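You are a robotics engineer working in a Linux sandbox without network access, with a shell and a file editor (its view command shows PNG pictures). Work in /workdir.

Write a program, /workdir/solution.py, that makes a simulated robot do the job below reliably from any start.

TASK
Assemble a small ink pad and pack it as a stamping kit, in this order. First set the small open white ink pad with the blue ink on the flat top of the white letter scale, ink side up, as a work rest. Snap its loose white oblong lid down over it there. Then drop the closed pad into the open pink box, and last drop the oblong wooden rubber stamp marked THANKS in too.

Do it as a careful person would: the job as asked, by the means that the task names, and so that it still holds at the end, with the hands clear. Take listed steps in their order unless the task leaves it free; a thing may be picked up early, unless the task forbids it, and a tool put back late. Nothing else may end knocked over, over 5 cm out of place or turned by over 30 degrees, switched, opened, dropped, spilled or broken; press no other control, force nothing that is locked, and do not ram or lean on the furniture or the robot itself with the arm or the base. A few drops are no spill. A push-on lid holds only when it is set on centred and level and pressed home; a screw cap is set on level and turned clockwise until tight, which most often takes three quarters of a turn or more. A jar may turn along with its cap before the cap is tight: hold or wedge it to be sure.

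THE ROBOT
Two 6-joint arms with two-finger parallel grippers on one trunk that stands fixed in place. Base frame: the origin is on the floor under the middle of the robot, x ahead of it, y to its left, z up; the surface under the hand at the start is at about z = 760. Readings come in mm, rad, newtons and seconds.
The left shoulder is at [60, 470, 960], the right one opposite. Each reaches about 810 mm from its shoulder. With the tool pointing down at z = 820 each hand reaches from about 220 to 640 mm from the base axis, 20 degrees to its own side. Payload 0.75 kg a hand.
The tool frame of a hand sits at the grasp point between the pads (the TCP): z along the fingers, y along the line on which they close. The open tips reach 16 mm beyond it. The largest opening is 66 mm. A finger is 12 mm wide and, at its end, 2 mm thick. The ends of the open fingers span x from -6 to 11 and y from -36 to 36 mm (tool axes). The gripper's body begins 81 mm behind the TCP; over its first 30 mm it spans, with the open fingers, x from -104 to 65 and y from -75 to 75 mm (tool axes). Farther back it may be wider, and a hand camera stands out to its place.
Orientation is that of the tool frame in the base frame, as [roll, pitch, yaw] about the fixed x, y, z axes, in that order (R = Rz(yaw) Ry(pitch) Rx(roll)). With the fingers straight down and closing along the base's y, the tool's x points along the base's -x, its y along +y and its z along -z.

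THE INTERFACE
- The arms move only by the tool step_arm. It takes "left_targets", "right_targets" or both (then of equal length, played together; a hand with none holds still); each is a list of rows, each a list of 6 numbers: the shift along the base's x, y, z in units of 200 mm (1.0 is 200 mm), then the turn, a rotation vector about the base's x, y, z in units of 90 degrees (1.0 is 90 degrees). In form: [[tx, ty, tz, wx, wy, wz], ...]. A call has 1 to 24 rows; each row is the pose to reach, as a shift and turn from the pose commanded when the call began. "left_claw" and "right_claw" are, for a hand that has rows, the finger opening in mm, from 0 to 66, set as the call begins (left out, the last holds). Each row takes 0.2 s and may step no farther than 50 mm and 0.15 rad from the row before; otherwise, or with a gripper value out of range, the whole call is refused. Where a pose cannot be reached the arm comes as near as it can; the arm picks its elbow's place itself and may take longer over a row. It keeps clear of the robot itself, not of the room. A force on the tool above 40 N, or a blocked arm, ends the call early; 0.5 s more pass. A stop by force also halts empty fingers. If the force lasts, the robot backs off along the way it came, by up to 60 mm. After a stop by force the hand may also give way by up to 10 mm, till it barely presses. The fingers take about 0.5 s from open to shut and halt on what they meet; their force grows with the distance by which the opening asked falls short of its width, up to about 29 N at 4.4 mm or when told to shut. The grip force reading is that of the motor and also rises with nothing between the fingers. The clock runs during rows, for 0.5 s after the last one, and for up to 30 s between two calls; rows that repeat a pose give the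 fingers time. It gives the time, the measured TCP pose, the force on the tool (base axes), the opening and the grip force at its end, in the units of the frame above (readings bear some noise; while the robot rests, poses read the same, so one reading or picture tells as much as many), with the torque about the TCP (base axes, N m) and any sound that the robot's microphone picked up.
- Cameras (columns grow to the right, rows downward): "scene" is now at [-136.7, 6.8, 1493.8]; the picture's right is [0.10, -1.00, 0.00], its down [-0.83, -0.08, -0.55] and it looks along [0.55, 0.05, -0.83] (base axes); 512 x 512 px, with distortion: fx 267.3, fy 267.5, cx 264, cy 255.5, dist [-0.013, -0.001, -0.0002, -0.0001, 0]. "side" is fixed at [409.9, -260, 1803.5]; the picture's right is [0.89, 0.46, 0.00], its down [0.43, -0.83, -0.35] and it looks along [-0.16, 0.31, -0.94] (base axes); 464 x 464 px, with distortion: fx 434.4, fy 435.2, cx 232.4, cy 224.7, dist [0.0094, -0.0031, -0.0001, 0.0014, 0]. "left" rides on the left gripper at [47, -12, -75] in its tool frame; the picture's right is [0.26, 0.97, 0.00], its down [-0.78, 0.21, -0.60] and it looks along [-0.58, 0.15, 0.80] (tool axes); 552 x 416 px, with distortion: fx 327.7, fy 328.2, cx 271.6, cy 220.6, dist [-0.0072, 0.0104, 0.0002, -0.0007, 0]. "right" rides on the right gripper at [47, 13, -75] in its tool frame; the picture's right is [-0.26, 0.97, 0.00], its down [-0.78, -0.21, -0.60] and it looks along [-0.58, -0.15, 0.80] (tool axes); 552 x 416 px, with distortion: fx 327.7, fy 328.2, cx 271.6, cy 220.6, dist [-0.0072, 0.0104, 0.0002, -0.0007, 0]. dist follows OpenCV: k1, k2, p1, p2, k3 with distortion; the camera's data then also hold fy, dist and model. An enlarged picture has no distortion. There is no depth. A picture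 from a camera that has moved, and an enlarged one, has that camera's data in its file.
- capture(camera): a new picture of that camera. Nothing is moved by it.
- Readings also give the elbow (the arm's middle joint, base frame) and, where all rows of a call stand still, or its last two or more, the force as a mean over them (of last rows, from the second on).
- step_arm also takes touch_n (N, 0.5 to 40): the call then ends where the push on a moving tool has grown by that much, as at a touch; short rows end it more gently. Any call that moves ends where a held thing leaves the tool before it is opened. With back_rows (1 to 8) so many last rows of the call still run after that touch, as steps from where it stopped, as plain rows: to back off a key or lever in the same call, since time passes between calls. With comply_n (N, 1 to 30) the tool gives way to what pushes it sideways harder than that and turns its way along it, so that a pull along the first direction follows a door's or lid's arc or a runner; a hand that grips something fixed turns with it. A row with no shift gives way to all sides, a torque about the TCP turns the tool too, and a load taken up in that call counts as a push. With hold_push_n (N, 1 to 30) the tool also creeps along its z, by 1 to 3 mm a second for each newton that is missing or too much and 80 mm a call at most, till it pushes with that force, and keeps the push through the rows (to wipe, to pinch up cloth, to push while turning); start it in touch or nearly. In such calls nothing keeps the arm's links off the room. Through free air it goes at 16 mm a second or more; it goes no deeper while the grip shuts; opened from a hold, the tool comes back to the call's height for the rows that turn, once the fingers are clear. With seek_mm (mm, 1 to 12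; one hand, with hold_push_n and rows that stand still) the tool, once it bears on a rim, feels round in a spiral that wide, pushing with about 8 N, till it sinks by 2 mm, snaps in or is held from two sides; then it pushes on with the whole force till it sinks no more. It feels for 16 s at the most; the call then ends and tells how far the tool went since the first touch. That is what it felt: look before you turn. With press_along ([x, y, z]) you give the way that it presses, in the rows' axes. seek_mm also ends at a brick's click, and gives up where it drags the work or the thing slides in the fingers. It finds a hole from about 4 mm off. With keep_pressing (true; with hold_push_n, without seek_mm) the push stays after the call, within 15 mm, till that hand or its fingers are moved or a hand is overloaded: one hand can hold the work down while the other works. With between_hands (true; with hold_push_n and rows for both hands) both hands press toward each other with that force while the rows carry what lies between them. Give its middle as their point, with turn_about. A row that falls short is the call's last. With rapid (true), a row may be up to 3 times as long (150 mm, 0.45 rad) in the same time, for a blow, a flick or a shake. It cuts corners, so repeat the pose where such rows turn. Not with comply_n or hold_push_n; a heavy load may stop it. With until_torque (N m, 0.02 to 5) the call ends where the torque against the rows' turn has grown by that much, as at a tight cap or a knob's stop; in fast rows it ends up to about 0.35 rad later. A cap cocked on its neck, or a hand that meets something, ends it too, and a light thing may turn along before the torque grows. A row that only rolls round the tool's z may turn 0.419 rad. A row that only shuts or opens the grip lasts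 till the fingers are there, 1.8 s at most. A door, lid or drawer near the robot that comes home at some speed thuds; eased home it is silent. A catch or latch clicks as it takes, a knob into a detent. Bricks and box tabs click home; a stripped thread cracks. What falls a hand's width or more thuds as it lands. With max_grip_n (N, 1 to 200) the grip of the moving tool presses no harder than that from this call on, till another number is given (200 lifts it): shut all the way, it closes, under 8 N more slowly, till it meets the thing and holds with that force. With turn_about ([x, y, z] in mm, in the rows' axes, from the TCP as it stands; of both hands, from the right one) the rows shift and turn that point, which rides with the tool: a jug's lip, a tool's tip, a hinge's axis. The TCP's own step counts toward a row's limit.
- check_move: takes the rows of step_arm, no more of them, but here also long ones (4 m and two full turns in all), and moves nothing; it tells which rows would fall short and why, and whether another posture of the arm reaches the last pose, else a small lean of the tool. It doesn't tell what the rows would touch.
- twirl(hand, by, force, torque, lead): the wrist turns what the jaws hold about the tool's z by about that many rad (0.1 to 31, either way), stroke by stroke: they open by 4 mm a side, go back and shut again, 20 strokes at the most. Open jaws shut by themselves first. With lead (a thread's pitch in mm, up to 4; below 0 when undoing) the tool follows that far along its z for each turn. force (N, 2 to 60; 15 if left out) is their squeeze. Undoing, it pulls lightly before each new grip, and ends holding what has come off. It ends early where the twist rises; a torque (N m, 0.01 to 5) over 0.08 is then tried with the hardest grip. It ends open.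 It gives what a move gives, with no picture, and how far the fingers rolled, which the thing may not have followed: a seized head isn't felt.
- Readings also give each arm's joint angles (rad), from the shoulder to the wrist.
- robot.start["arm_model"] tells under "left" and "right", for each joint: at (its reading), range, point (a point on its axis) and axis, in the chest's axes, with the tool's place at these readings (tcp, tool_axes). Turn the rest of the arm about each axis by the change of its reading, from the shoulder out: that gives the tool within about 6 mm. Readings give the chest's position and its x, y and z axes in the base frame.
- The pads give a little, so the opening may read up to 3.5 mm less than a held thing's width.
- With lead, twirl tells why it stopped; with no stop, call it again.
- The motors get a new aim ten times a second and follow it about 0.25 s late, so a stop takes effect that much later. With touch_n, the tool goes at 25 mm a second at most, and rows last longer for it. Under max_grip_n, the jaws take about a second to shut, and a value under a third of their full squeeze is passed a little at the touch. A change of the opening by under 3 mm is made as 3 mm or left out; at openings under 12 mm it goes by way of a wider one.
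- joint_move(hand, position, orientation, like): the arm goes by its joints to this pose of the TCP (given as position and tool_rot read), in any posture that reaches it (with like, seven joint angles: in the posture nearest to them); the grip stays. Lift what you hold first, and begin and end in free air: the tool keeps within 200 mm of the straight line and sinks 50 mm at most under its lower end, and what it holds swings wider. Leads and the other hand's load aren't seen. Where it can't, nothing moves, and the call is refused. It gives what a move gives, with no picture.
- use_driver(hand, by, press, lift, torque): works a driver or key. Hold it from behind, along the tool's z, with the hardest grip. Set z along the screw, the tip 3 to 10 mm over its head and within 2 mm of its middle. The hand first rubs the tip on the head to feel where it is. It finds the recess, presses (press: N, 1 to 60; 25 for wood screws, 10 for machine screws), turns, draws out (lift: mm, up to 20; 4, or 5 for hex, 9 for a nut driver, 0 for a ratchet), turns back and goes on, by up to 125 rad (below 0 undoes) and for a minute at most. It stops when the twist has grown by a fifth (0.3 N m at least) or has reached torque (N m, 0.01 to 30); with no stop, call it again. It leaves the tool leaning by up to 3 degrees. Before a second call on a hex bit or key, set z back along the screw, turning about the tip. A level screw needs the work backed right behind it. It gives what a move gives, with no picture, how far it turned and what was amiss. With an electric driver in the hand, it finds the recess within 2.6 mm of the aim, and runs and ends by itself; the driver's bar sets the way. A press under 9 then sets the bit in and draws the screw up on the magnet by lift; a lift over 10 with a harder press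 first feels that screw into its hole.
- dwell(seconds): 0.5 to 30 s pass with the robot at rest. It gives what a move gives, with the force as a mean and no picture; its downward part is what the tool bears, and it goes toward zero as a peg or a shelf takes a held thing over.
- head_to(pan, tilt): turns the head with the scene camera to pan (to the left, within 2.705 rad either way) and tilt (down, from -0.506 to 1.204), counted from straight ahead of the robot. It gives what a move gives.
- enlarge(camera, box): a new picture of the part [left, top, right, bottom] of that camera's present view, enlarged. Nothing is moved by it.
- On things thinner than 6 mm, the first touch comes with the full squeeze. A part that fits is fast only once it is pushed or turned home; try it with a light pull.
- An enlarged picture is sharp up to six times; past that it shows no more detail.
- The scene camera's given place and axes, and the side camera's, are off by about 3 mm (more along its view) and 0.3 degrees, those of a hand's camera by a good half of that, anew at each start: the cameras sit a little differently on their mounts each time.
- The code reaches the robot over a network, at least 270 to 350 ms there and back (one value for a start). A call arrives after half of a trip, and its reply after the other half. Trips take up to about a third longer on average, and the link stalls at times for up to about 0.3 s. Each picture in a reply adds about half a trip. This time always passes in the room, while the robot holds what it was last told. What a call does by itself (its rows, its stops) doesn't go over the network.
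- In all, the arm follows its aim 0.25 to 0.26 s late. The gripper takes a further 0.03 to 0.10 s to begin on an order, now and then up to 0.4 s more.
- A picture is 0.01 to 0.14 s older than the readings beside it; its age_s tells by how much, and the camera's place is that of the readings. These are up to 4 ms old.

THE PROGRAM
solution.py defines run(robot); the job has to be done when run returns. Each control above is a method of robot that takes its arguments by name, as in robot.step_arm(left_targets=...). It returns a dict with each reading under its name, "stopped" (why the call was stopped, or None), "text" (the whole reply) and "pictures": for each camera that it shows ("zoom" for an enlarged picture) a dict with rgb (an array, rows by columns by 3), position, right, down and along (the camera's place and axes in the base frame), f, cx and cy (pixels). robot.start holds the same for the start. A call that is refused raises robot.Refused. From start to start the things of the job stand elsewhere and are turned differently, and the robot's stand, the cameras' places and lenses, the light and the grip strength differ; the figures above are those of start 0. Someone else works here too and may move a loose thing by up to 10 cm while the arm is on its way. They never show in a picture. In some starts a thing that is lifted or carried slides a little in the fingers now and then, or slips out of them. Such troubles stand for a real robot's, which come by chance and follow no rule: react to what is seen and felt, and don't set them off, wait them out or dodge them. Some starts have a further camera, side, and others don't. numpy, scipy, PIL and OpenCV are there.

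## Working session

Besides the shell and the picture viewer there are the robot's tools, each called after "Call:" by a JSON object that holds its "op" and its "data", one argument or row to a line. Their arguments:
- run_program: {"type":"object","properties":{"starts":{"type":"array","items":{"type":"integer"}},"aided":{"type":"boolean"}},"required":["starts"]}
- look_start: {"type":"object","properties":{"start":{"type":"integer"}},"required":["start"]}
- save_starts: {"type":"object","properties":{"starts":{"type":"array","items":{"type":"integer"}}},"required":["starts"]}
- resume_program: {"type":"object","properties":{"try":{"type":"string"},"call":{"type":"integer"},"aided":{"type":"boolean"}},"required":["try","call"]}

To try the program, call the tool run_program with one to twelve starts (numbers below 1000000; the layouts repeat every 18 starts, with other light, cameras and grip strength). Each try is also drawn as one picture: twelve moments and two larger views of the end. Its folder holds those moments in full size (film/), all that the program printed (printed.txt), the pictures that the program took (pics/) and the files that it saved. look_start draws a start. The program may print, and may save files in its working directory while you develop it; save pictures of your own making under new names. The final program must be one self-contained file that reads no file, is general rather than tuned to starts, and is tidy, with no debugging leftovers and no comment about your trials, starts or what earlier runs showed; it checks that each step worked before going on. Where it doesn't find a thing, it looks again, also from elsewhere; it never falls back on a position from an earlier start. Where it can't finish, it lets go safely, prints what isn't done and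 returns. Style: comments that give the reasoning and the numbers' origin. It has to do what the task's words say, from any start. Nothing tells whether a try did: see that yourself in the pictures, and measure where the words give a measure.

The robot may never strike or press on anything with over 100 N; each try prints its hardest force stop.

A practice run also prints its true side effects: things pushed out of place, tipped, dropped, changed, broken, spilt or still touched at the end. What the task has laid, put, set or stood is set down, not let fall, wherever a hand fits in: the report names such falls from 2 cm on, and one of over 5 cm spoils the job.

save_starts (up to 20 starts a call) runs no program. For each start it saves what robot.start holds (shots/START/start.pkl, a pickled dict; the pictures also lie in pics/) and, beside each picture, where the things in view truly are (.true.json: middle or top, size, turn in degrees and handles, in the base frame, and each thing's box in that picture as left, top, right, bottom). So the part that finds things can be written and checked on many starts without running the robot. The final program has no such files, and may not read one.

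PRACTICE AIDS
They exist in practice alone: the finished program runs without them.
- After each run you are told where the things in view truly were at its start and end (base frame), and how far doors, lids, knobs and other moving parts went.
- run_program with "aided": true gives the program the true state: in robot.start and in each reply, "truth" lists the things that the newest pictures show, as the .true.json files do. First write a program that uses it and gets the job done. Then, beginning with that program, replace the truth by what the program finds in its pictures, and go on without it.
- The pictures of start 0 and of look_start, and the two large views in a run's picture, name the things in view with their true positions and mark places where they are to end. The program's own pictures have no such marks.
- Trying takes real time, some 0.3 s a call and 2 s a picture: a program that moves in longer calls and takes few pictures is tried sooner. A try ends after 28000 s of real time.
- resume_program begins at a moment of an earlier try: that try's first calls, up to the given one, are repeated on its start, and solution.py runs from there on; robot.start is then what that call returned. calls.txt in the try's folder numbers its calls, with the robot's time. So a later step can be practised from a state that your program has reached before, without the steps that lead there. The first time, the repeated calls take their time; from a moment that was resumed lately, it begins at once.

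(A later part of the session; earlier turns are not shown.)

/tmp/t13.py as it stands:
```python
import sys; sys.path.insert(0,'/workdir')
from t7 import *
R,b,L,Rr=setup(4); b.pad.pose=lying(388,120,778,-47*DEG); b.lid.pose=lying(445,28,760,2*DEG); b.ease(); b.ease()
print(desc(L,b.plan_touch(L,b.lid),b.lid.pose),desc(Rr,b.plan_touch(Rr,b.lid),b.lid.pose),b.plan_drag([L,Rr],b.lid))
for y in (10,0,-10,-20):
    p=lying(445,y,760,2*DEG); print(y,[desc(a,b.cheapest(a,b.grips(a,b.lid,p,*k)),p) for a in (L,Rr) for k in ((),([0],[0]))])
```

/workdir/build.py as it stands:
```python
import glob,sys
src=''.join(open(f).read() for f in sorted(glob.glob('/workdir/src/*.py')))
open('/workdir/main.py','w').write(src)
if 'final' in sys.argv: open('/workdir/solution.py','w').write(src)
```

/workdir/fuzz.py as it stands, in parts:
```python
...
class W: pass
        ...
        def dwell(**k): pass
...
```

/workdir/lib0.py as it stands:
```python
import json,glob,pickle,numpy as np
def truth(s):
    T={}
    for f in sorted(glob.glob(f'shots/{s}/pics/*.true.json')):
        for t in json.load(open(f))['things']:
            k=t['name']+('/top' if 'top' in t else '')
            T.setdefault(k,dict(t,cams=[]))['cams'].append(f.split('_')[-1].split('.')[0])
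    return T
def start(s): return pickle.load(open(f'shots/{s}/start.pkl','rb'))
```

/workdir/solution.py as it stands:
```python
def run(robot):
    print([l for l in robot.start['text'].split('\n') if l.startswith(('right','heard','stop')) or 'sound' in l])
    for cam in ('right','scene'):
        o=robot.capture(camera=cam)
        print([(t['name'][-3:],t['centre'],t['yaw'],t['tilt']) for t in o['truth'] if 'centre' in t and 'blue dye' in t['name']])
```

```bash
cd /workdir && cat runs/031_start200/printed.txt runs/032_start200/printed.txt | cut -c1-300; for r in 031 032 033 034; do echo $r; wc -l runs/${r}_start200/calls.txt; tail -12 runs/${r}_start200/calls.txt | tr '\n' ';'; echo; done; ls runs/034_start200/pics runs/034_start200/film
```

```text
['right_position: [305.3, 12.7, 779.6]', 'right_tool_rot: [3.117, 0.096, -1.77]', 'right_wrist_force: [-3.6, -5.8, 3.9]', 'right_mean force: [-6.0, -10.08, 3.79]', 'right_wrist_torque: [-0.17, 0.04, -0.03]', 'right_gripper_width: 38.8', 'right_finger_force: 9.7', 'right_joint angles: [1.082, 0.822, 
[('pad', [302.0, 20.0, 767.0], -10.0, 0), ('lid', [302.0, 20.0, 772.0], 170.0, 0)]
[('pad', [302.0, 20.0, 767.0], -10.0, 0), ('lid', [302.0, 20.0, 772.0], 170.0, 0)]
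['right_position: [397.7, -126.3, 901.0]', 'right_tool_rot: [2.901, 0.073, -1.62]', 'right_wrist_force: [-12.6, -11.2, -2.3]', 'right_wrist_torque: [0.13, -0.33, -0.09]', 'right_gripper_width: 38.8', 'right_finger_force: 9.8', 'right_joint angles: [0.705, 0.59, 0.0, 1.258, 0.218, 1.428, -0.874]', 'r
[('pad', [394.0, -122.0, 886.0], -1.0, 12), ('lid', [395.0, -122.0, 891.0], 179.0, 12)]
[('pad', [394.0, -122.0, 886.0], -1.0, 12), ('lid', [395.0, -122.0, 891.0], 179.0, 12)]
031
193 runs/031_start200/calls.txt
182 353.8 s step_arm;183 355.1 s step_arm;184 356.3 s step_arm;185 357.5 s step_arm;186 357.9 s enlarge;187 359.6 s step_arm;188 360.8 s step_arm;189 362.0 s step_arm;190 363.2 s step_arm;191 365.9 s step_arm;192 366.2 s capture;193 366.6 s capture;
032
194 runs/032_start200/calls.txt
183 355.1 s step_arm;184 356.3 s step_arm;185 357.5 s step_arm;186 357.9 s enlarge;187 359.6 s step_arm;188 360.8 s step_arm;189 362.0 s step_arm;190 363.2 s step_arm;191 365.9 s step_arm;192 372.1 s step_arm;193 372.5 s capture;194 373.0 s capture;
033
195 runs/033_start200/calls.txt
184 356.3 s step_arm;185 357.5 s step_arm;186 357.9 s enlarge;187 359.6 s step_arm;188 360.8 s step_arm;189 362.0 s step_arm;190 363.2 s step_arm;191 365.9 s step_arm;192 372.1 s step_arm;193 374.8 s step_arm;194 375.1 s capture;195 375.6 s capture;
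034
199 runs/034_start200/calls.txt
188 360.8 s step_arm;189 362.0 s step_arm;190 363.2 s step_arm;191 365.9 s step_arm;192 369.1 s step_arm;193 371.7 s step_arm;194 372.0 s enlarge;195 372.9 s enlarge;196 373.3 s enlarge;197 373.9 s enlarge;198 374.4 s capture;199 374.8 s capture;
runs/034_start200/film:
00_363s.png
01_363s.png
02_363s.png
03_375s.png
04_375s.png
05_375s.png
06_375s.png
07_375s.png
08_375s.png
09_375s.png
10_375s.png
11_375s.png

runs/034_start200/pics:
236_zoom.json
236_zoom.png
237_right.json
237_right.png
238_scene.json
238_scene.png
```

```bash
cd /workdir; cat src/a_geometry.py src/b_vision.py
```

```text
"""Assemble a small ink pad on the letter scale, then pack it and the stamp in the pink box.

The head camera tells where the things lie. The arms' readings are off by more than the
lid's fit allows, so before each grip and before the snap the hand's own camera measures
the thing against the fingers. What a hand cannot place well from its grip, it sets down
on a bare spot, where it or the other hand takes it anew.

Lengths are in mm and angles in rad unless stated. The things' sizes were measured in
pictures, and each colour threshold lies between the thing's value and the table's.
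"""

import itertools

import cv2
import numpy as np
from scipy.ndimage import gaussian_filter1d, map_coordinates, maximum_filter1d
from scipy.spatial.transform import Rotation

# ---------------------------------------------------------------------------
# Poses are 4 x 4 matrices in mm. A thing's frame has its origin in the middle
# of its underside, x along its length and z up.
# ---------------------------------------------------------------------------

TABLE_Z = 760.0                      # from the robot's description
DEG = np.pi / 180


def frame(shift=(0, 0, 0), turn=(0, 0, 0)):
    """The pose with this shift and this rotation vector or matrix."""
    pose = np.eye(4)
    turn = np.asarray(turn, float)
    pose[:3, :3] = turn if turn.ndim == 2 else cv2.Rodrigues(turn)[0]
    pose[:3, 3] = shift
    return pose


def lying(x, y, z, yaw):
    return frame((x, y, z), (0, 0, yaw))


def inverse(pose):
    return frame(-pose[:3, :3].T @ pose[:3, 3], pose[:3, :3].T)


def apply(pose, points):
    return np.asarray(points, float) @ pose[:3, :3].T + pose[:3, 3]


def shifted(pose, by):
    """The pose moved along the base axes."""
    return frame(by) @ pose


def difference(a, b):
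    """Shift and rotation vector, in base axes, that take pose b to pose a."""
    return np.r_[a[:3, 3] - b[:3, 3], Rotation.from_matrix(a[:3, :3] @ b[:3, :3].T).as_rotvec()]


def nudged(pose, step):
    """The counterpart of difference: nudged(b, difference(a, b)) is a."""
    return frame(pose[:3, 3] + step[:3], frame(turn=step[3:])[:3, :3] @ pose[:3, :3])


def yaw_of(pose):
    return np.arctan2(pose[1, 0], pose[0, 0])


def tilt_of(pose):
    return np.arccos(np.clip(pose[2, 2], -1, 1))


def levelled(pose):
    return lying(*pose[:3, 3], yaw_of(pose))


def apart(a, b):
    """Distance of two poses as seen from above."""
    return np.hypot(*(a[:2, 3] - b[:2, 3]))


def outline(length, width, z, radius=0.0, middle=(0, 0)):
    """Points round a level rectangle with rounded corners, counter-clockwise."""
    points = []
    for quarter, (sx, sy) in enumerate([(1, 1), (-1, 1), (-1, -1), (1, -1)]):
        for angle in (quarter + np.linspace(0, 1, 4 if radius else 1)) * np.pi / 2:
            points.append((middle[0] + sx * (length / 2 - radius) + radius * np.cos(angle),
                           middle[1] + sy * (width / 2 - radius) + radius * np.sin(angle), z))
    return np.array(points)


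# ---------------------------------------------------------------------------
# Seeing: a patch of colour suggests where a thing is, then the edges of its
# model are fitted to the picture. The share of edges found tells it from
# look-alikes.
# ---------------------------------------------------------------------------

# How far a fit may stray from its guess along and about the base axes (mm, rad).
FLAT = np.array([50, 50, 0.01, 1e-4, 1e-4, 1])
LEVEL = np.array([50, 50, 1, 0.001, 0.001, 1])
FREE = np.array([50, 50, 50, 0.1, 0.1, 1])


def opened(mask, size=3):
    """The mask without its specks and necks, up to this size."""
    return cv2.morphologyEx(mask.astype(np.uint8), cv2.MORPH_OPEN, np.ones((size, size), np.uint8))


def joined(mask, rows, columns):
    """The mask with its gaps filled, up to this size."""
    return cv2.morphologyEx(mask.astype(np.uint8), cv2.MORPH_CLOSE, np.ones((rows, columns), np.uint8))


class Picture:
    """A picture without distortion or colour cast, and its camera's pose."""

    def __init__(self, data):
        self.focal = np.array([data["f"], data.get("fy", data["f"])])
        self.centre = np.array([data["cx"], data["cy"]])
        axes = np.column_stack([data["right"], data["down"], data["along"]])
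        self.pose = frame(data["position"], Rotation.from_matrix(axes).as_matrix())
        rgb = np.asarray(data["rgb"], np.float32)
        if "dist" in data:
            lens = np.array([[self.focal[0], 0, self.centre[0]], [0, self.focal[1], self.centre[1]], [0, 0, 1]])
            rgb = cv2.undistort(rgb, lens, np.asarray(data["dist"], float))
        rgb = cv2.GaussianBlur(rgb, (0, 0), 0.7)
        # Table and scale are white and make up most of what is bright in every view.
        least = rgb.min(axis=2)
        white = np.median(rgb[least >= 0.75 * np.percentile(least, 90)], axis=0)
        red, green, blue = np.moveaxis(rgb / np.maximum(white, 1), 2, 0)
        # Ratios do not depend on shade, so they pick out patches; differences
        # blur evenly to both sides, so they place edges.
        self.maps = {
            "blue": (blue - red) / (blue + red + 0.15),
            "ink": 1 - red,
            "tan": (red - blue) / (red + blue + 0.15),
            "wood": red - blue,
            "rose": (red - green) / (red + green + 0.15),
            "pink": red - green,
            "green": (green - np.maximum(red, blue)) / (green + 0.1),
            "dark": 1 - (red + green + blue) / 3,
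        }
        self.size = np.array(least.shape[::-1])

    def project(self, points):
        seen = apply(inverse(self.pose), points)
        return self.centre + self.focal * seen[..., :2] / np.maximum(seen[..., 2:], 1)

    def on_level(self, pixels, z):
        """Where the rays of these pixels meet the level z."""
        slopes = (np.asarray(pixels, float) - self.centre) / self.focal
        rays = np.c_[slopes, np.ones(len(slopes))] @ self.pose[:3, :3].T
        return self.pose[:3, 3] + rays * (z - self.pose[2, 3]) / np.minimum(rays[:, 2:], -0.05)

    def pixels_per_mm(self, point):
        return self.focal[0] / max(apply(inverse(self.pose), point)[2], 20)

    def shows(self, pixels, margin=2):
        return np.all((pixels > margin) & (pixels < self.size - 1 - margin), axis=-1)

    def sample(self, name, pixels):
        return map_coordinates(self.maps[name], [pixels[..., 1], pixels[..., 0]], order=1, mode="nearest")

    def bare(self, points):
        """Whether all these points show as plain white, in light or in shade."""
        pixels, limits = self.project(points), {"dark": 0.4, "tan": 0.06, "rose": 0.06}
        return all(np.abs(self.sample(name, pixels)).max() < most for name, most in limits.items())

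    def patches(self, mask, z, least_area, most_area):
        """The patches of a mask as polygons on the level z, if their hull's area (mm2) fits."""
        for contour in cv2.findContours(opened(mask), cv2.RETR_EXTERNAL, cv2.CHAIN_APPROX_NONE)[0]:
            polygon = self.on_level(contour[:, 0], z)[:, :2].astype(np.float32)
            if least_area < cv2.contourArea(cv2.convexHull(polygon)) < most_area:
                yield polygon

    def edge_offsets(self, name, pixels, normals, reach):
        """How far along each normal the map falls most steeply (pixels), and by how much."""
        steps = np.arange(-np.ceil(reach) - 3, np.ceil(reach) + 3.1, 0.5)
        lines = pixels[:, None] + steps[:, None] * normals[:, None]
        across = normals[:, None, ::-1] * (1, -1)
        profile = sum(self.sample(name, lines + side * across) for side in (-1.5, 0, 1.5)) / 3
        fall = -gaussian_filter1d(profile, 1.5, axis=1, order=1, mode="nearest")
        best = np.argmax(fall * np.exp(-(steps / (2 * reach)) ** 2) * (np.abs(steps) <= reach), axis=1)
        best = np.clip(best, 6, len(steps) - 7)
        rows = np.arange(len(best))
        before, peak, after = (fall[rows, best + k] for k in (-1, 0, 1))
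        fine = np.clip(0.5 * (after - before) / np.maximum(2 * peak - before - after, 1e-6), -1, 1)
        return steps[best] + 0.5 * fine, profile[rows, best - 4] - profile[rows, best + 4]


def ring(points):
    """The sides of a polygon as pairs of points."""
    return np.stack([points, np.roll(points, -1, axis=0)], axis=1)


def silhouette(points, picture, pose):
    """The sides of a convex body's outline, counter-clockwise as the camera sees them."""
    pixels = picture.project(apply(pose, points)).astype(np.float32)
    return ring(points[cv2.convexHull(pixels, clockwise=True, returnPoints=False)[:, 0]])


def long_axis(polygon):
    """Middle and direction of the rectangle that encloses a polygon."""
    corners = cv2.boxPoints(cv2.minAreaRect(polygon))
    side = max(corners[1] - corners[0], corners[2] - corners[1], key=np.linalg.norm)
    return corners.mean(axis=0), np.arctan2(side[1], side[0])


class Model:
    """What a thing looks like. Its edges run with the colour on their left."""

    colour = "ink"                   # the map whose edges are fitted
    rough = None                     # another map for the first, wide steps
    contrast = 0.1                   # the least fall of that map at an edge
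    spacing = 1.5                    # mm between the points tried along an edge
    slack = 0.6                      # mm by which the thing may differ from its model
    reach = 6.0                      # mm by which a first guess may be off
    enough = 0.7                     # share of the edge points that must be found
    give = FREE                      # what a close view can tell of its pose
    turns = 2                        # in how many turns about z it looks the same

    def edges(self, picture, pose):
        raise NotImplementedError

    def guesses(self, picture, z):
        """Rough poses of the thing, if it rests on the level z."""
        return []

    def plausible(self, picture, pose):
        return True

    def fit(self, picture, pose, give):
        """Refine a pose; give is how far its six coordinates may be off (mm, rad).

        Returns the pose and the share of the edge points that bear it out.
        """
        guess, share = pose, 0.0
        for part in (1, 1, 0.6, 0.4, 0.25, 0.2, 0.15, 0.1, 0.1):
            scale = picture.pixels_per_mm(pose[:3, 3])
            points, ways = [], []
            for start, end in self.edges(picture, pose):
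                count = int(np.linalg.norm(end - start) / self.spacing)
                points += [start + (end - start) * (k + 1) / (count + 1) for k in range(count)]
                ways += [(end - start) / np.linalg.norm(end - start)] * count
            if len(points) < 12:
                return pose, 0.0
            points, ways = np.array(points), np.array(ways)
            pixels = picture.project(apply(pose, points))
            along = picture.project(apply(pose, points + ways)) - pixels
            normals = along[:, ::-1] * (-1, 1) / np.maximum(np.linalg.norm(along, axis=1), 1e-6)[:, None]
            reach = max(part * self.reach * scale, 2.0)
            colour = self.rough if self.rough and part > 0.3 else self.colour
            offsets, falls = picture.edge_offsets(colour, pixels, normals, reach)
            found = picture.shows(pixels) & (falls > self.contrast)
            if found.sum() < 12:
                return pose, 0.0
            steps = np.diag([0.1] * 3 + [0.001] * 3)
            slopes = np.array([((picture.project(apply(nudged(pose, step), points)) - pixels) * normals).sum(axis=1)
                               / step.sum() for step in steps]).T
            step, prior = np.zeros(6), np.diag(1 / np.square(give))
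            for spread in np.array([1, 0.5, 0.3]) * reach:
                weights = found / (1 + ((offsets - slopes @ step) / spread) ** 2) ** 2
                step = np.linalg.solve((slopes.T * weights) @ slopes + prior,
                                       (slopes.T * weights) @ offsets + prior @ difference(guess, pose))
            pose = nudged(pose, step)
            share = np.mean(found & (np.abs(offsets - slopes @ step) < max(1.0, self.slack * scale)))
        return pose, share

    def find(self, picture, z, give, expected=()):
        """All poses at which the picture shows the thing, the best first."""
        fits = [self.fit(picture, guess, give) for guess in [*expected, *self.guesses(picture, z)]]
        fits.sort(key=lambda fit: -fit[1])
        return [pose for pose, share in fits if share >= self.enough and self.plausible(picture, pose)]


class Felt(Model):
    """The open pad, by its blue felt: the white base hardly shows on white."""

    body = np.vstack([outline(54.8, 27.9, z, radius=3) for z in (6.9, 13.0)])
    rough = "blue"                   # colour is blurred, but tells the felt from the base in shadow

    def edges(self, picture, pose):
        return silhouette(self.body, picture, pose)

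    def guesses(self, picture, z):
        for patch in picture.patches(picture.maps["blue"] > 0.16, z + 10, 800, 3400):
            (x, y), yaw = long_axis(patch)
            yield lying(x, y, z, yaw)

    def plausible(self, picture, pose):
        return np.median(picture.sample("blue", picture.project(apply(pose, outline(40, 16, 13, 6))))) > 0.14


class Label(Model):
    """The lid, by the three by three blue squares printed on it."""

    middle = 4.0                     # the squares lie this far toward the words DYE INK
    pitch, square = 8.45, 7.05
    spacing, slack, reach, contrast, enough, turns = 1.7, 0.35, 1.5, 0.015, 0.6, 1

    def __init__(self, height):
        self.height = height
        places = [(self.middle + i * self.pitch, j * self.pitch) for i in (-1, 0, 1) for j in (-1, 0, 1)]
        self.sides = np.vstack([ring(outline(self.square, self.square, self.height, middle=p)) for p in places])
        # The darkness of the whole print, words as bars, tells its two ends apart.
        x, y = self.grid(0)
        marks = [(px, py, self.square, self.square, 0.47 - 0.0125 * (px - self.middle - py)) for px, py in places]
        marks += [(self.middle + px, 0, *rest) for px, *rest in
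                  [(14.8, 1, 24, 0.4), (19.1, 5.7, 19, 0.35), (-17.7, 3.5, 19, 0.22), (-26.1, 2.7, 17, 0.25)]]
        ink = sum(dark * (abs(x - px) < long / 2) * (abs(y - py) < wide / 2) for px, py, long, wide, dark in marks)
        self.print = self.unshaded(cv2.GaussianBlur(ink, (0, 0), 1.2))

    @staticmethod
    def grid(margin):
        """Two points a mm, within the 56 x 28 mm label: under a sheen it is much brighter than the lid."""
        return np.meshgrid(*(np.arange(-half - margin, half + margin + 0.1, 0.5) for half in (26, 12)))

    @staticmethod
    def unshaded(ink):
        return (ink - cv2.GaussianBlur(ink, (0, 0), 10)).astype(np.float32)

    def edges(self, picture, pose):
        return self.sides

    def match(self, picture, pose, margin):
        """Slide the label by up to margin mm in its own plane: best correlation and pose."""
        x, y = self.grid(margin)
        seen = picture.sample("ink", picture.project(apply(pose, np.stack([x, y, 0 * x + self.height], axis=-1))))
        scores = cv2.matchTemplate(self.unshaded(np.minimum(seen, 0.8)), self.print, cv2.TM_CCOEFF_NORMED)
        _, score, _, (column, row) = cv2.minMaxLoc(scores)
        return score, pose @ frame((column / 2 - margin, row / 2 - margin, 0))

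    def fit(self, picture, pose, give):
        """The squares also fit when turned or a row off; the whole print tells which way is right."""
        pose, middle = super().fit(picture, pose, give)[0], frame((self.middle, 0, 0))
        ways = [pose @ middle @ lying(i * self.pitch, j * self.pitch, 0, k * np.pi / 2) @ inverse(middle)
                for i, j in itertools.product((0, -1, 1), repeat=2) for k in range(4)]
        return super().fit(picture, max(ways, key=lambda pose: self.match(picture, pose, 1)[0]), give)

    def guesses(self, picture, z):
        for least in (0.1, 0.05):                # a sheen makes the squares pale
            for patch in picture.patches(joined(picture.maps["blue"] > least, 9, 9), z + self.height, 100, 1100):
                (x, y), _ = long_axis(patch)
                score, pose = max((self.match(picture, lying(x, y, z, yaw) @ frame((-self.middle, 0, 0)), 7)
                                   for yaw in np.arange(0, 360, 7.5) * DEG), key=lambda match: match[0])
                if score > 0.45:
                    yield pose

    def plausible(self, picture, pose):
        """The other pads' lids bear the same print in other colours."""
        squares = picture.project(apply(pose, self.sides.reshape(9, 8, 3).mean(axis=1)))
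        return np.mean(picture.sample("blue", squares)) > 0.02 and self.match(picture, pose, 1)[0] > 0.62


class Shell(Model):
    """The closed pad upside down, by its plastic, which is a shade warmer than the table."""

    body = np.vstack([outline(66.5, 38.5, z, radius=8) for z in (2.5, 16)])
    colour, contrast, slack, enough, give = "tan", 0.003, 1.5, 0.65, LEVEL

    def edges(self, picture, pose):
        return silhouette(self.body, picture, pose)

    def guesses(self, picture, z):
        cream = cv2.GaussianBlur(picture.maps["tan"], (0, 0), 1.5)
        for least in (0.004, 0.008, 0.012, 0.016):               # the table's own tint varies
            for patch in picture.patches(opened((cream > least) & (cream < 0.05), 9), z + 10, 1800, 5000):
                (x, y), yaw = long_axis(patch)
                yield lying(x, y, z, yaw)

    def plausible(self, picture, pose):
        """Unlike the other pads, it shows no print."""
        return picture.bare(apply(pose, np.vstack([outline(k * 12, k * 6, 17.6, k * 2) for k in (1, 2, 3, 4)])))


class Block(Model):
    """The stamp, by the outline of its wood, which has eased edges."""

    colour, contrast, slack, redness = "wood", 0.04, 1.2, 0.6

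    def __init__(self, width=33.5, bottom=4.2, top=25.0):
        self.body = np.vstack([outline(61.2 - inset, width - inset, z, radius=2)
                               for z, inset in ((bottom, 3), (bottom + 1.5, 0), (top - 1.5, 0), (top, 3))])

    def edges(self, picture, pose):
        return silhouette(self.body, picture, pose)

    def guesses(self, picture, z):
        neck = int(16 * picture.pixels_per_mm(picture.on_level([picture.size / 2], z)[0])) | 1
        for size in (3, neck):                   # a blending tool's handle may join the patch
            for patch in picture.patches(opened(picture.maps["wood"] > 0.08, size), z + 14, 1300, 6000):
                (x, y), yaw = long_axis(patch)
                for turn in (0, -25 * DEG, 25 * DEG, 90 * DEG):  # its sides widen the patch
                    yield lying(x, y, z, yaw + turn)

    def plausible(self, picture, pose):
        """It is tan rather than pink, at least on its sides: glare can turn its top white."""
        pixels = picture.project(apply(pose, np.vstack([outline(58, 30, z, 8) for z in (10, 18, 25)])))
        tan, rose = picture.sample("tan", pixels), picture.sample("rose", pixels)
        return np.mean((tan > 0.03) & (rose < self.redness * tan)) > 0.3


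class Tumbled(Block):
    """The stamp after a fall: upright, on its side or upside down. Its red rubber may show, and counts as wood."""

    forms = Block(), Block(24.5, 0, 33.5), Block(33.5, 0, 24)
    give, redness, enough = LEVEL, 1.0, 0.65

    def fit(self, picture, pose, give):
        return max((form.fit(picture, pose, give) for form in self.forms), key=lambda fit: fit[1])


class Handles(Model):
    """The row of upright blending tools. From the head they look like one long, narrow patch of wood."""

    def guesses(self, picture, z):
        for patch in picture.patches(picture.maps["wood"] > 0.08, z, 9000, 16000):
            depth, width = np.ptp(patch, axis=0)
            if depth > 2 * width:
                yield lying(*patch[np.argmin(patch[:, 0])] + (40, 0), z, 0)


class Carton(Model):
    """The box, by the pink outer walls that face the camera."""

    top, foot = outline(131, 131, 97), outline(131, 131, 0)
    colour, contrast, spacing, slack, reach, enough, turns = "pink", 0.04, 4.0, 1.5, 25.0, 0.5, 4

    def edges(self, picture, pose):
        eye = inverse(pose)[:3] @ picture.pose[:, 3]
        facing = [eye[:2] @ (a + b)[:2] / 131 > 131 for a, b in ring(self.foot)]
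        sides = []
        for k in np.nonzero(facing)[0]:
            n = (k + 1) % 4
            sides += [(self.foot[k], self.foot[n]), (self.top[n], self.top[k])]
            sides += [(self.top[k], self.foot[k])] * (not facing[k - 1])
            sides += [(self.foot[n], self.top[n])] * (not facing[n])
        return sides

    def guesses(self, picture, z):
        ribbon = int(25 * picture.pixels_per_mm((400, 0, z))) | 1        # it parts each wall into two patches
        for patch in picture.patches(joined(opened(picture.maps["rose"] > 0.1), 1, ribbon), z, 3000, 90000):
            # The walls' feet are the patch's near side; pink cards may join it behind.
            rays = patch - picture.pose[:2, 3]
            distance = np.linalg.norm(rays, axis=1)
            near = np.c_[patch, np.full(len(patch), z)][distance < distance.min() + 110]
            for yaw in np.arange(0, 90, 15) * DEG:
                pose = lying(*picture.pose[:2, 3], z, yaw)
                low, high = (extreme(apply(inverse(pose), near), axis=0)[:2] for extreme in (np.min, np.max))
                yield pose @ frame((*np.where(low > 0, low + 65, np.where(high < 0, high - 65, (low + high) / 2)), 0))

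    def plausible(self, picture, pose):
        """Unlike a pink card, it is not pink in the middle."""
        return np.median(picture.sample("rose", picture.project(apply(pose, outline(70, 70, 97, 20))))) < 0.1


class Rim(Model):
    """The box from close above, by the pink line round its white lining; the hand hides much of it."""

    colour, contrast, spacing, slack, reach, enough, give = "pink", 0.03, 3.0, 0.8, 20.0, 0.2, LEVEL

    def edges(self, picture, pose):
        return ring(outline(127, 127, 97)[::-1])


class Panel(Model):
    """The scale, by its green display and the round black button beside it."""

    tare = (-86, -55)                # the button's place
    display = outline(24, 60, 18, middle=(-86, 0))
    button = np.vstack([outline(17.5, 17.5, 18, 8.7, tare), outline(17.5, 17.5, 20, 8.7, tare)])
    colour, contrast, slack, enough, turns = "dark", 0.06, 1.0, 0.8, 1

    def edges(self, picture, pose):
        return np.vstack([ring(self.display), silhouette(self.button, picture, pose)])

    def guesses(self, picture, z):
        for patch in picture.patches(picture.maps["green"] > 0.02, z + 18, 800, 2200):
            (x, y), yaw = long_axis(patch)
            for turn in (-90 * DEG, 90 * DEG):
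                yield lying(x, y, z, yaw + turn) @ frame((86, 0, 0))

    def plausible(self, picture, pose):
        return np.median(picture.sample("dark", picture.project(apply(pose, outline(13, 13, 20, 6, self.tare))))) > 0.4


class Fingers(Model):
    """The fingertips in the tool's frame, as a hand camera sees them against the table."""

    # The outer edge, the tip and the far inner edge; y counts from the gripping face.
    rim = np.array([(11.8, 8.9, -1.0), (8.5, 0.4, 16.4), (-1.6, 0.2, 15.8), (-10.9, 2.6, -11.0)])
    colour, contrast, spacing, slack, reach, enough = "dark", 0.25, 1.0, 0.3, 8.0, 0.8

    def __init__(self, opening):
        one = self.rim + (0, opening / 2, 0)
        self.sides = np.vstack([ring(one)[:3], ring(one[::-1] * (1, -1, 1))[:3]])

    def edges(self, picture, pose):
        return self.sides
```

```bash
cd /workdir && diff -r src src_v4 && python3 build.py final && wc -l solution.py && cat t7.py | head -70 && cat fuzz.py | head -120
```

```text
1407 solution.py
import sys,time; from main import *
import lib0
np.set_printoptions(linewidth=200,suppress=True,precision=0)
def setup(s):
    class R: start=lib0.start(s)
    T=lib0.truth(s); b=Bench(); L,Rr=Arm(R,'left'),Arm(R,'right')
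    for t,n,o in((b.pad,'blue dye ink pad',90),(b.lid,'blue dye pad lid',90),(b.stamp,'wooden stamp',0),(b.box,'gift box',0),(b.scale,'letter scale',90)):
        t.pose=lying(*T[n]['centre'][:2],760,(T[n]['yaw']+o)*DEG)
    return R,b,L,Rr
def desc(a,tool,ref):
    if tool is None: return 'NONE'
    r=inverse(ref)@tool@inverse(DOWN); z=r[:3,2]
    return f"{a.side[0]}{r[:3,3]} p{np.degrees(np.arcsin(z[0])):.0f} r{np.degrees(np.arcsin(z[1])):.0f} s{a.stretch(tool):.0f}"
def take(b,a,t):
    g=b.plan_grip(a,t); d=desc(a,g,t.pose)
    if g is not None: a.held,a.grip=t,inverse(g)@t.pose
    return d
if __name__=='__main__':
  for s in (map(int,sys.argv[1:]) if sys.argv[1:] else range(18)):
    t0=time.time(); R,b,L,Rr=setup(s); out=[]
    class V:
        @staticmethod
        def bare(p): return p[:,0].min()>b.scale.pose[0,3]-150 and p[:,0].max()<b.scale.pose[0,3]+135 and not np.any(b.scale.covers(p)&(p[:,0]<b.scale.pose[0,3]-72))
    take(b,L,b.pad); g=b.plan_rest(L); b.pad.pose=g@L.grip; L.held=None
    out.append('lid '+take(b,L,b.lid))
    if L.held and b.plan_seat(L) is None:
        g=b.plan_handover(L,L,V); b.lid.pose=b.resting(b.lid,g@L.grip); L.held=None
        out.append(f"relay {b.lid.pose[:2,3]} "+take(b,L,b.lid)[-12:]); assert b.plan_seat(L) is not None
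    b.shut(b.pad.pose); L.held=None
    take(b,L,b.closed); a=L; g=b.plan_release(L)
    if g is None:
        g=b.plan_handover(L,Rr,V)
        if g is None: print(s,out,'NO HANDOVER'); continue
        b.closed.pose=b.resting(b.closed,g@L.grip); L.held=None; out.append(f"relay {b.closed.pose[:2,3]} s{L.stretch(g):.0f} "+take(b,Rr,b.closed)[-12:]); a=Rr; g=b.plan_release(Rr)
    out.append('pad '+desc(a,g,b.box.pose))
    if g is not None: b.closed.pose=b.resting(b.closed,g@a.grip)
    a.held=None; take(b,Rr,b.stamp); g=b.plan_release(Rr); out.append('stamp '+desc(Rr,g,b.box.pose))
    print(s,' | '.join(out).replace('.','').replace('  ',' '),f"{time.time()-t0:.0f}s")
"offline logic test: ideal arms and eyes that fail at random. usage: fuzz.py first count rate"
import sys,copy,traceback,time,collections; sys.path.insert(0,'/workdir')
import main,lib0
from main import *
first,count,RATE=int(sys.argv[1]),int(sys.argv[2]),float(sys.argv[3]); VERB=len(sys.argv)>4
class W: pass
def chance(p): return W.rng.random()<p*RATE
def drop(n,pose):
    p=levelled(pose); z=760
    for b,h,s in(('scale',18,(110,85)),('box',4,(65,65))):
        if np.all(np.abs(apply(inverse(W.P[b]),p[:3,3])[:2])<s): z=760+h
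    if n=='lid' and not W.snap and apart(p,W.P['pad'])<20: z=W.P['pad'][2,3]+7
    if n=='lid' and W.snap: z+=SEATED
    p[2,3]=z; put(n,p)
def put(n,p):
    W.P[n]=p
    if W.snap and n=='lid': W.P['pad']=p@frame((0,0,-SEATED))
def ev(*a): W.ev.append(' '.join(map(str,a)))
def send(a,orders,**o):
    a.parked=False; stop=None; h=W.hand[a.side]
    if len(orders)>3:
        if h and chance(.04): stop='slip'
        elif chance(.005): stop='force'
        if stop: orders=orders[:W.rng.integers(1,len(orders))]
        if not h and chance(.02):
            n=W.rng.choice(['pad','lid','stamp','box']); n='lid' if n=='pad' and W.snap else n
            p=shifted(W.P[n],(*W.rng.uniform(-60,60,2),0))@lying(0,0,0,W.rng.normal(0,.3))
            inbox=apart(W.P[n],W.P['box'])<70 and n!='box'
            others=[m for m in W.P if m!=n and not(W.snap and m=='pad')]
            if not inbox and not any(x and x[0]==n for x in W.hand.values()) and 260<p[0,3]<500 and (n!='box' or all(apart(W.P[m],W.P['box'])>70 for m in others)) and all(apart(p,W.P[m])>(n=='box')*70+{'box':125,'scale':150}.get(m,75) for m in others):
                (put if n=='box' else drop)(n,p); ev('moved',n)
    a.order=orders[-1]; pressing=len(orders)<=3 and sys._getframe(1).f_code.co_name=='press'
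    if sys._getframe(1).f_code.co_name=='follow': a.joints=a.order+a.lag(a.order)-a.trail[a.way,np.arange(6)]
    before=a.read; a.read=a.forward(a.joints)[0]
    if sys._getframe(2).f_code.co_name=='draw_out' and a.opening==NARROW and len(orders)>10:
        for n in('lid','pad','stamp'):
            if apart(W.P[n],before)<15: drop(n,shifted(W.P[n],difference(a.read,before)[:3])); ev('dragged',n); break
    a.reply={'text':'','stopped':stop}
    if h:
        if len(orders)>3 and chance(.03): W.hand[a.side]=h=(h[0],frame((0,0,2))@h[1]); ev('slide')
        put(h[0],a.read@h[1])
    if pressing and h and h[0]=='lid' and not W.snap and apart(W.P['lid'],W.P['pad'])<4 and not chance(.3):
        W.snap=True; put('lid',W.P['lid']); ev('snap')
        if not chance(.2): a.reply['text']='heard: snap'
    claw=o.get(a.side+'_claw')
    if stop=='slip' or (claw and h):
        drop(h[0],shifted(W.P[h[0]],(*W.rng.normal(0,5 if stop else .1,2),0))); W.hand[a.side]=None; a.opening=claw or 0.
        if stop and W.snap and h[0]=='lid' and chance(.3) and apart(W.P['lid'],W.P['box'])>150: W.snap=False; drop('pad',W.P['pad']); drop('lid',shifted(W.P['lid'],(0,60,0))); ev('popped')
    elif claw: a.opening=claw
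    elif claw==0:
        a.opening=0.
        for n in('lid','pad','stamp'):
            if apart(W.P[n],a.read)<25 and not(n=='pad' and W.snap) and not chance(.05): W.hand[a.side]=(n,inverse(a.read)@W.P[n]); a.opening=33. if n=='stamp' else 37.; break
    if stop: ev(stop); raise Setback(stop)
def jump(a,goal): a.joints=a.order=a.posture(goal); a.read=a.forward(a.joints)[0]; a.parked=True
def photo(robot,camera,view=None,points=None):
    p=copy.copy(W.pic); p.cam=camera; p.pts=points; return p
def find(m,pic,z,give,expected=()):
    n={Felt:'pad',Label:'lid',Block:'stamp',Tumbled:'stamp',Carton:'box',Rim:'box',Panel:'scale'}.get(type(m))
    if n is None or chance(.08): return []
    p=W.P[n]
    if n=='pad' and apart(p,W.P['lid'])<20 and W.P['lid'][2,3]-p[2,3]<15: return []
    if pic.pts is not None and np.any(np.abs(p[:2,3]-pic.pts[:,:2].mean(0))>np.ptp(pic.pts[:,:2],axis=0)/2+30): return []
    if pic.cam=='scene' and n!='box' and apart(p,W.P['box'])<70: return []
    if pic.cam!='scene' and apart(p,pic.pose)>200: return []
    if n=='lid': p=p@frame((0,0,12-m.height))
    return [p]
def bare(s,p):
    c=W.P['scale'][0,3]; return p[:,0].min()>c-150 and p[:,0].max()<c+135 and not np.any(np.all(np.abs(apply(inverse(W.P['scale']),p)[:,:2]-(-92,0))<(20,85),axis=1))
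Arm.send,Arm.jump,main.photograph,Model.find,Picture.bare=send,jump,photo,find,bare
_note=Arm.note; Arm.note=lambda a,r: r and _note(a,r)
def attempt(j,action):
    try: action()
    except Setback as e: ev('SB',e); return False
    except Exception: W.bugs+=1; print(traceback.format_exc()[-900:]); return False
    return True
_fetch=Job.fetch
def fetch(j,t,*a):
    if VERB: print('  fetch',t.name,'cov',j.covered,'snap',W.snap,{k:(*v[:3,3].round().astype(int).tolist(),round(yaw_of(v)/DEG)) for k,v in W.P.items() if k!='stamp'},W.ev[-1:]); W.n=getattr(W,'n',0)+1; W.n>int(sys.argv[4]) and sys.exit()
    return _fetch(j,t,*a)
Job.fetch=fetch
Job.attempt=attempt; main.print=lambda *a: ev(*a)
for seed in range(first,first+count):
    W.rng=np.random.default_rng(seed); s=seed%18; T=lib0.truth(s); W.ev=[]; W.snap=False; W.bugs=0; W.hand={'left':None,'right':None}
    W.P={k:lying(*T[n]['centre'][:2],760,(T[n]['yaw']+o)*DEG) for k,n,o in(('pad','blue dye ink pad',90),('lid','blue dye pad lid',90),('stamp','wooden stamp',0),('box','gift box',0),('scale','letter scale',90))}
    class R:
        start=lib0.start(s)
        def head_to(**k): pass
        def dwell(**k): pass
    W.pic=Picture(R.start['pictures']['scene']); t=time.time(); main.run(R)
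    ok=W.snap and all(apart(W.P[n],W.P['box'])<60 and W.P[n][2,3]<775 for n in('lid','stamp'))
    print(seed,'ok' if ok else 'FAIL',W.ev[-1][:8],'bugs',W.bugs,len(W.ev),f'{time.time()-t:.0f}s','' if ok and not VERB else ' | '.join(e[:42] for e in W.ev)[:900],flush=True)
```

```bash
cd /workdir && cat t13.py | head -50; grep -B6 -A8 "pop" runs/018_start5/log.txt | cut -c1-170 | head -40; grep -B4 -A6 "pop" runs/019_start1/log.txt | cut -c1-170 | head -30
```

```text
import sys,pk,ds,re,glob,numpy as np,cv2,pickle,os
from main import *
np.set_printoptions(precision=1,suppress=True,linewidth=200)
if not os.path.exists('t13.pkl'):
    D=[]
    for r in sorted(glob.glob('runs/02[237]_*')):
        r=r[5:]; F=pk.files(r); t=open(f'runs/{r}/log.txt').read()
        for m in list(re.finditer(r'\[(\d+) \d+s\]  look closed pad True 1 \[ ?([\d.]+) +([-\d.]+) +([\d.]+) *\]',t))[:5]:
            if int(m[1]) not in F: continue
            p=Picture(ds.runpic(F[int(m[1])])); f=Label(17.6).find(p,float(m[4]),FREE)
            if f: D.append((r,F[int(m[1])],f[0],float(m[4])))
    pickle.dump(D,open('t13.pkl','wb'))
D=pickle.load(open('t13.pkl','rb')); T=Shell(); rng=np.random.default_rng(0)
for a in sys.argv[1:]: exec(a)
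R={}
for r,f,q,z in D:
    p=Picture(ds.runpic(f)); g=q@lying(*rng.uniform(-3,3,2),0,rng.uniform(-3,3)*DEG)
    q2,s=T.fit(p,g,LEVEL); d=inverse(q)@q2
    R.setdefault((z,p.pixels_per_mm(q[:3,3])>0 and np.linalg.norm(p.pose[:3,3]-q[:3,3])<150),[]).append([s,*d[:3,3],yaw_of(d)/DEG])
for k,v in sorted(R.items()):
    v=np.array(v); print(k,len(v),'share pct',np.round(np.percentile(v[:,0],[0,10,50,90]),2).tolist(),'mean',v[:,1:].mean(0),'max',np.abs(v[:,1:]).max(0))
[109 162s]   move l 1 [379.  179.3 867. ] [1.  0.4 1. ][-0.3 -0.2  0. ] F [-12.  12.  -0.] s445
[110 162s]  look closed pad True 1 [391.9 170.4 778. ] y-42.7 t0.0 err [-3.7  3.2 -2.1][-2.6 -0.2  1.4] sh [1.0, 1.0] TRUE [392.0, 168.0] z784.0 y-132.0 t0
[111 164s]   move l 1 [390.8 171.4 817. ] [ 0.4  0.2 -0.4][ 0.1 -0.   0. ] F [-11.  12.   2.] s450
[112 164s]  look closed pad True 1 [391.  169.6 778. ] y-43.0 t0.0 err [-3.6  3.1 -1.7][-2.4 -0.1  1.4] sh [1.0, 1.0] TRUE [392.0, 168.0] z784.0 y-132.0 t0
[113 166s]   move l 1 [393.5 167.2 814.6] [-0.1 -0.7 -0.5][ 0.2 -0.1  0.2] F [-7.  7.  2.] s454
[115 169s]   lower 2 (4, 0) [1.4 0.6 1.4][ 0.2 -0.2  0.3] F [ 3. -4.  6.]
[116 171s]    ! heard: pop
[116 171s]   fingers 0 37.8 33.4
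[118 178s]   move l 2 [298.7 -42.1 930.2] [-0.4  1.   1.3][0.3 0.1 0.1] F [-9. 19. -2.] s529
[119 178s]  glance box True [351.  -63.7 760. ] y-5.1 t0.0 TRUE [353.0, -64.0] z760.0 y175.0 t0
[120 178s]  look box True 1 [351.  -63.7 760. ] y-5.1 t0.0 err [-4.5  2.5 -2.6][-2.4 -0.1  0.3] sh [0.43] TRUE [353.0, -64.0] z760.0 y175.0 t0
[121 178s]  grip closed pad [-0.1  1.4 -0.6][-0.2 -0.1 -0.5] [ 4.  -0.1 19.9] sh [1.0, 1.0] [296.3 -45.7 911. ] y-3.1 t17.6 TRUE [297.0, -44.0] z907.0 y-95.0 t17
[122 186s]   move l 1 [367.2 -62.1 888.4] [0.7 0.7 1.2][-0.3 -0.2  0. ] F [ 1. -3.  4.] s542
[124 189s]   lower 2 (30, 0) [ 1.4  0.  -0.6][ 0.2 -0.1  0.2] F [ 3. -4.  6.]
[125 191s]   fingers 45.0 44.8 0.1
[108 199s]  grip lid [ 0. -0. -0.][0.1 0.  0. ] [ 2.1 -0.1 15.1] sh [1.0, 1.0] [387.1 173.9 802.8] y-42.0 t0.3 TRUE [389.0, 170.0] z802.0 y-132.0 t0
[112 205s]   move l 4 [386.7 174.  810.9] [-0.9  1.   0.3][-0.4  0.  -0.3] F [ 3. -3.  6.] s425
[114 208s]   lower 2 [ 0.2 -0.5  2.9][-0.1 -0.1 -0.4] F [-10.   9.   6.]
[116 210s]    ! heard: snap
[117 212s]    ! heard: pop
[117 212s]   press 2 [ 0.5 -0.1 -1. ][0.2 0.  0. ] F [-11.   9.   4.]
[118 214s]   move l 1 [366.8 116.4 832.1] [ 2.3 -1.1  0.8][0.2 0.2 0.1] F [ -0.   1. -10.] s455
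[119 214s]  grip lid [ 0.  0. -0.][-0.  0. -0.] [ 2.1 -0.1 15.1] sh [0.99, 0.99] [368.4 115.7 817.7] y-42.0 t0.3 TRUE [370.0, 112.0] z816.0 y-132.0 t0
[120 214s]  look ink pad True 1 [386.7 175.2 778. ] y-42.2 t0.0 err [ 0.2  4.4 -2.2][ 1.7 -1.7 -4.4] new [-0.1 -0.2 -0.5][ 0.2 -0.1  0. ] j5 0.93 sh [0.91, 0.91] TRUE [38
[120 214s] SEAT_LID left
[122 220s]   move l 2 [388.6 176.3 818.9] [0.5 0.9 1.2][-0.1 -0.1 -0.1] F [ 3. -3.  7.] s425
--
[153 273s]   move l 1 [385.3 168.9 817. ] [-1.8 -0.2 -0.2][-0.   0.2 -0. ] F [-11.  10.   3.] s447
[154 273s]  look closed pad True 1 [385.8 167.9 778. ] y-41.0 t0.0 err [ 1.   5.3 -3.4][ 1.3 -1.2 -4.4] new [0.  0.  0.1][-0.  0. -0.] j5 0.96 sh [1.0, 1.0] TRUE [386.0, 
[157 277s]   move l 3 [388.4 165.6 814.6] [ 0.9  0.6 -0. ][ 0.4 -0.  -0.1] F [-2.  2. -9.] s451
[159 279s]   lower 2 [-1.5  1.5  1.1][ 0.4  0.4 -0. ] F [-9.  9.  4.]
[160 281s]    ! heard: pop
[160 281s]   fingers 0 38.0 24.4
[160 281s] PUT_DOWN left 
[161 290s]    ! heard: snap
[162 291s]   move l 2 [280.4  -1.3 800.1] [ 0.4  1.  -2. ][0.1 0.1 0.1] F [-8. 16.  2.] s524
[163 291s]  grip closed pad UNSEEN [ 1.2 -0.2 20.1] sh [1.0, 1.0] [280.4   1.  778. ] y-79.9 t0.1 TRUE [281.0, -3.0] z784.0 y-170.0 t0
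[166 296s]   lower 3 [ 0.4 -0.2  4.8][-0.1 -0.  -0.1] F [-8. 18.  7.]
```

```bash
cd /workdir && for r in 024_start73:244 024_start74:199 027_start91:238 027_start92:194 029_start108:161 029_start108:191; do grep "^${r#*:} " runs/${r%:*}/calls.txt; done; cat > solution.py <<'E'
import numpy as np
def run(robot):
    def T():
        o=robot.capture(camera='scene')
        return [(t['name'][-3:],t['centre'],t['tilt']) for t in o['truth'] if 'centre' in t and 'blue dye' in t['name']]
    def go(d,n=16,**k):
        o=robot.step_arm(right_targets=[[*(np.array(d)*min(1,(i+1)/(n-1))/200).tolist(),0,0,0] for i in range(n)],**k)
        h=[l for l in o['text'].split('\n') if 'heard' in l]
        if h or o['stopped']: print(d,h,o['stopped'] and o['stopped'][:70],o['right_gripper_width'],o['right_position'][2],T())
        return o
    for k in range(5):
        for d in ((0,0,130),(0,20,0),(0,-20,0),(0,0,-130)):
            if go(d)['stopped']:
                print('round',k,[l for l in robot.dwell(seconds=1)['text'].split('\n') if 'heard' in l],T()); return
        go((0,0,0),3,right_claw=54,max_grip_n=200); go((0,0,0),6,right_claw=0,max_grip_n=12)
    print('none',T())
E
```

```text
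244 490.9 s step_arm
199 409.4 s step_arm
238 502.7 s step_arm
194 408.9 s step_arm
161 315.5 s step_arm
191 381.7 s step_arm
```

Call:
{"op": "resume_program", "data": {
  "try": "030_start200",
  "call": 191,
  "aided": true
}}

```text
start 200: the program ran to its end; ended at 372 s after 4 calls; force stops 0; side effects: none; picture: runs/035_start200/film.png
truly, at the start (base frame, mm): blue dye ink pad middle [271.0, 340.0, 767.0], turned 51.0 degrees; letter scale pan top [388.0, 170.0, 778.0], turned -90.0 degrees; gift box top [407.0, -111.0, 764.0], turned 93.0 degrees; wooden stamp middle [316.0, -297.0, 772.0], turned -44.0 degrees; gift box middle [407.0, -111.0, 808.0], turned 93.0 degrees; letter scale middle [370.0, 170.0, 769.0], turned -90.0 degrees; letter scale tare button middle [284.0, 115.0, 779.0], slid to -0.0 (shut 0.0, open 2.0); blue dye pad lid middle [460.0, 40.0, 766.0], turned -90.0 degrees; pink dye pad lid middle [589.0, -207.0, 778.0], turned -66.0 degrees; pink dye ink pad middle [589.0, -207.0, 773.0], turned -66.0 degrees; coral dye pad lid middle [606.0, -244.0, 778.0], turned -66.0 degrees; orange card flap middle [635.0, -75.0, 768.0], turned to -0.0 degrees (shut 0.0, open 178.0); coral dye ink pad middle [606.0, -244.0, 773.0], turned -66.0 degrees; yellow blending tool middle [560.0, -355.0, 796.0], turned -90.0 degrees; leaf folder flap middle [657.0, 239.0, 769.0], turned to -0.0 degrees (shut 0.0, open 178.0); leaf embossing folder middle [657.0, 239.0, 767.0], turned -59.0 degrees
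truly, at the end (base frame, mm): letter scale pan top [388.0, 170.0, 778.0], turned -90.0 degrees; gift box top [407.0, -111.0, 764.0], turned 93.0 degrees; wooden stamp middle [316.0, -297.0, 772.0], turned -44.0 degrees; blue dye pad lid middle [293.0, 11.0, 772.0], turned 151.0 degrees; letter scale tare button middle [284.0, 115.0, 779.0], slid to -0.0 (shut 0.0, open 2.0); gift box middle [407.0, -111.0, 808.0], turned 93.0 degrees; letter scale middle [370.0, 170.0, 769.0], turned -90.0 degrees; orange card flap middle [635.0, -75.0, 768.0], turned to -0.0 degrees (shut 0.0, open 178.0); pink dye pad lid middle [589.0, -207.0, 778.0], turned -66.0 degrees; clear top plate middle [382.0, 672.0, 761.0], turned -92.0 degrees; orange greeting card middle [677.0, -88.0, 767.0], turned -111.0 degrees; glass craft mat middle [695.0, -3.0, 763.0], turned -90.0 degrees; dragonfly greeting card front middle [696.0, 49.0, 771.0], turned to -0.0 degrees (shut 0.0, open 178.0); dragonfly greeting card middle [696.0, 49.0, 769.0], turned -85.0 degrees; coral dye pad lid middle [606.0, -244.0, 778.0], turned -66.0 degrees; leaf folder flap middle [657.0, 239.0, 769.0], turned to -0.0 degrees (shut 0.0, open 178.0)
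truly, parts that move: letter scale tare button slides from 0 (shut) to 2 (open) mm: -0 at the start, -0 to -0 on the way, -0 at the end; orange card flap turns from 0 (shut) to 178 (open) degrees: -0 at the start, -0 to -0 on the way, -0 at the end; leaf folder flap turns from 0 (shut) to 178 (open) degrees: -0 at the start, -0 to -0 on the way, -0 at the end; dragonfly greeting card front turns from 0 (shut) to 178 (open) degrees: -0 at the start, -0 to -0 on the way, -0 at the end
(0, 0, 130) [] stopped in row 11 (right hand): the held thing left the tool; the comm 20.5 848.7 [('pad', [293.0, 11.0, 767.0], 0), ('lid', [293.0, 11.0, 772.0], 0)]
round 0 [] [('pad', [293.0, 11.0, 767.0], 0), ('lid', [293.0, 11.0, 772.0], 0)]
```

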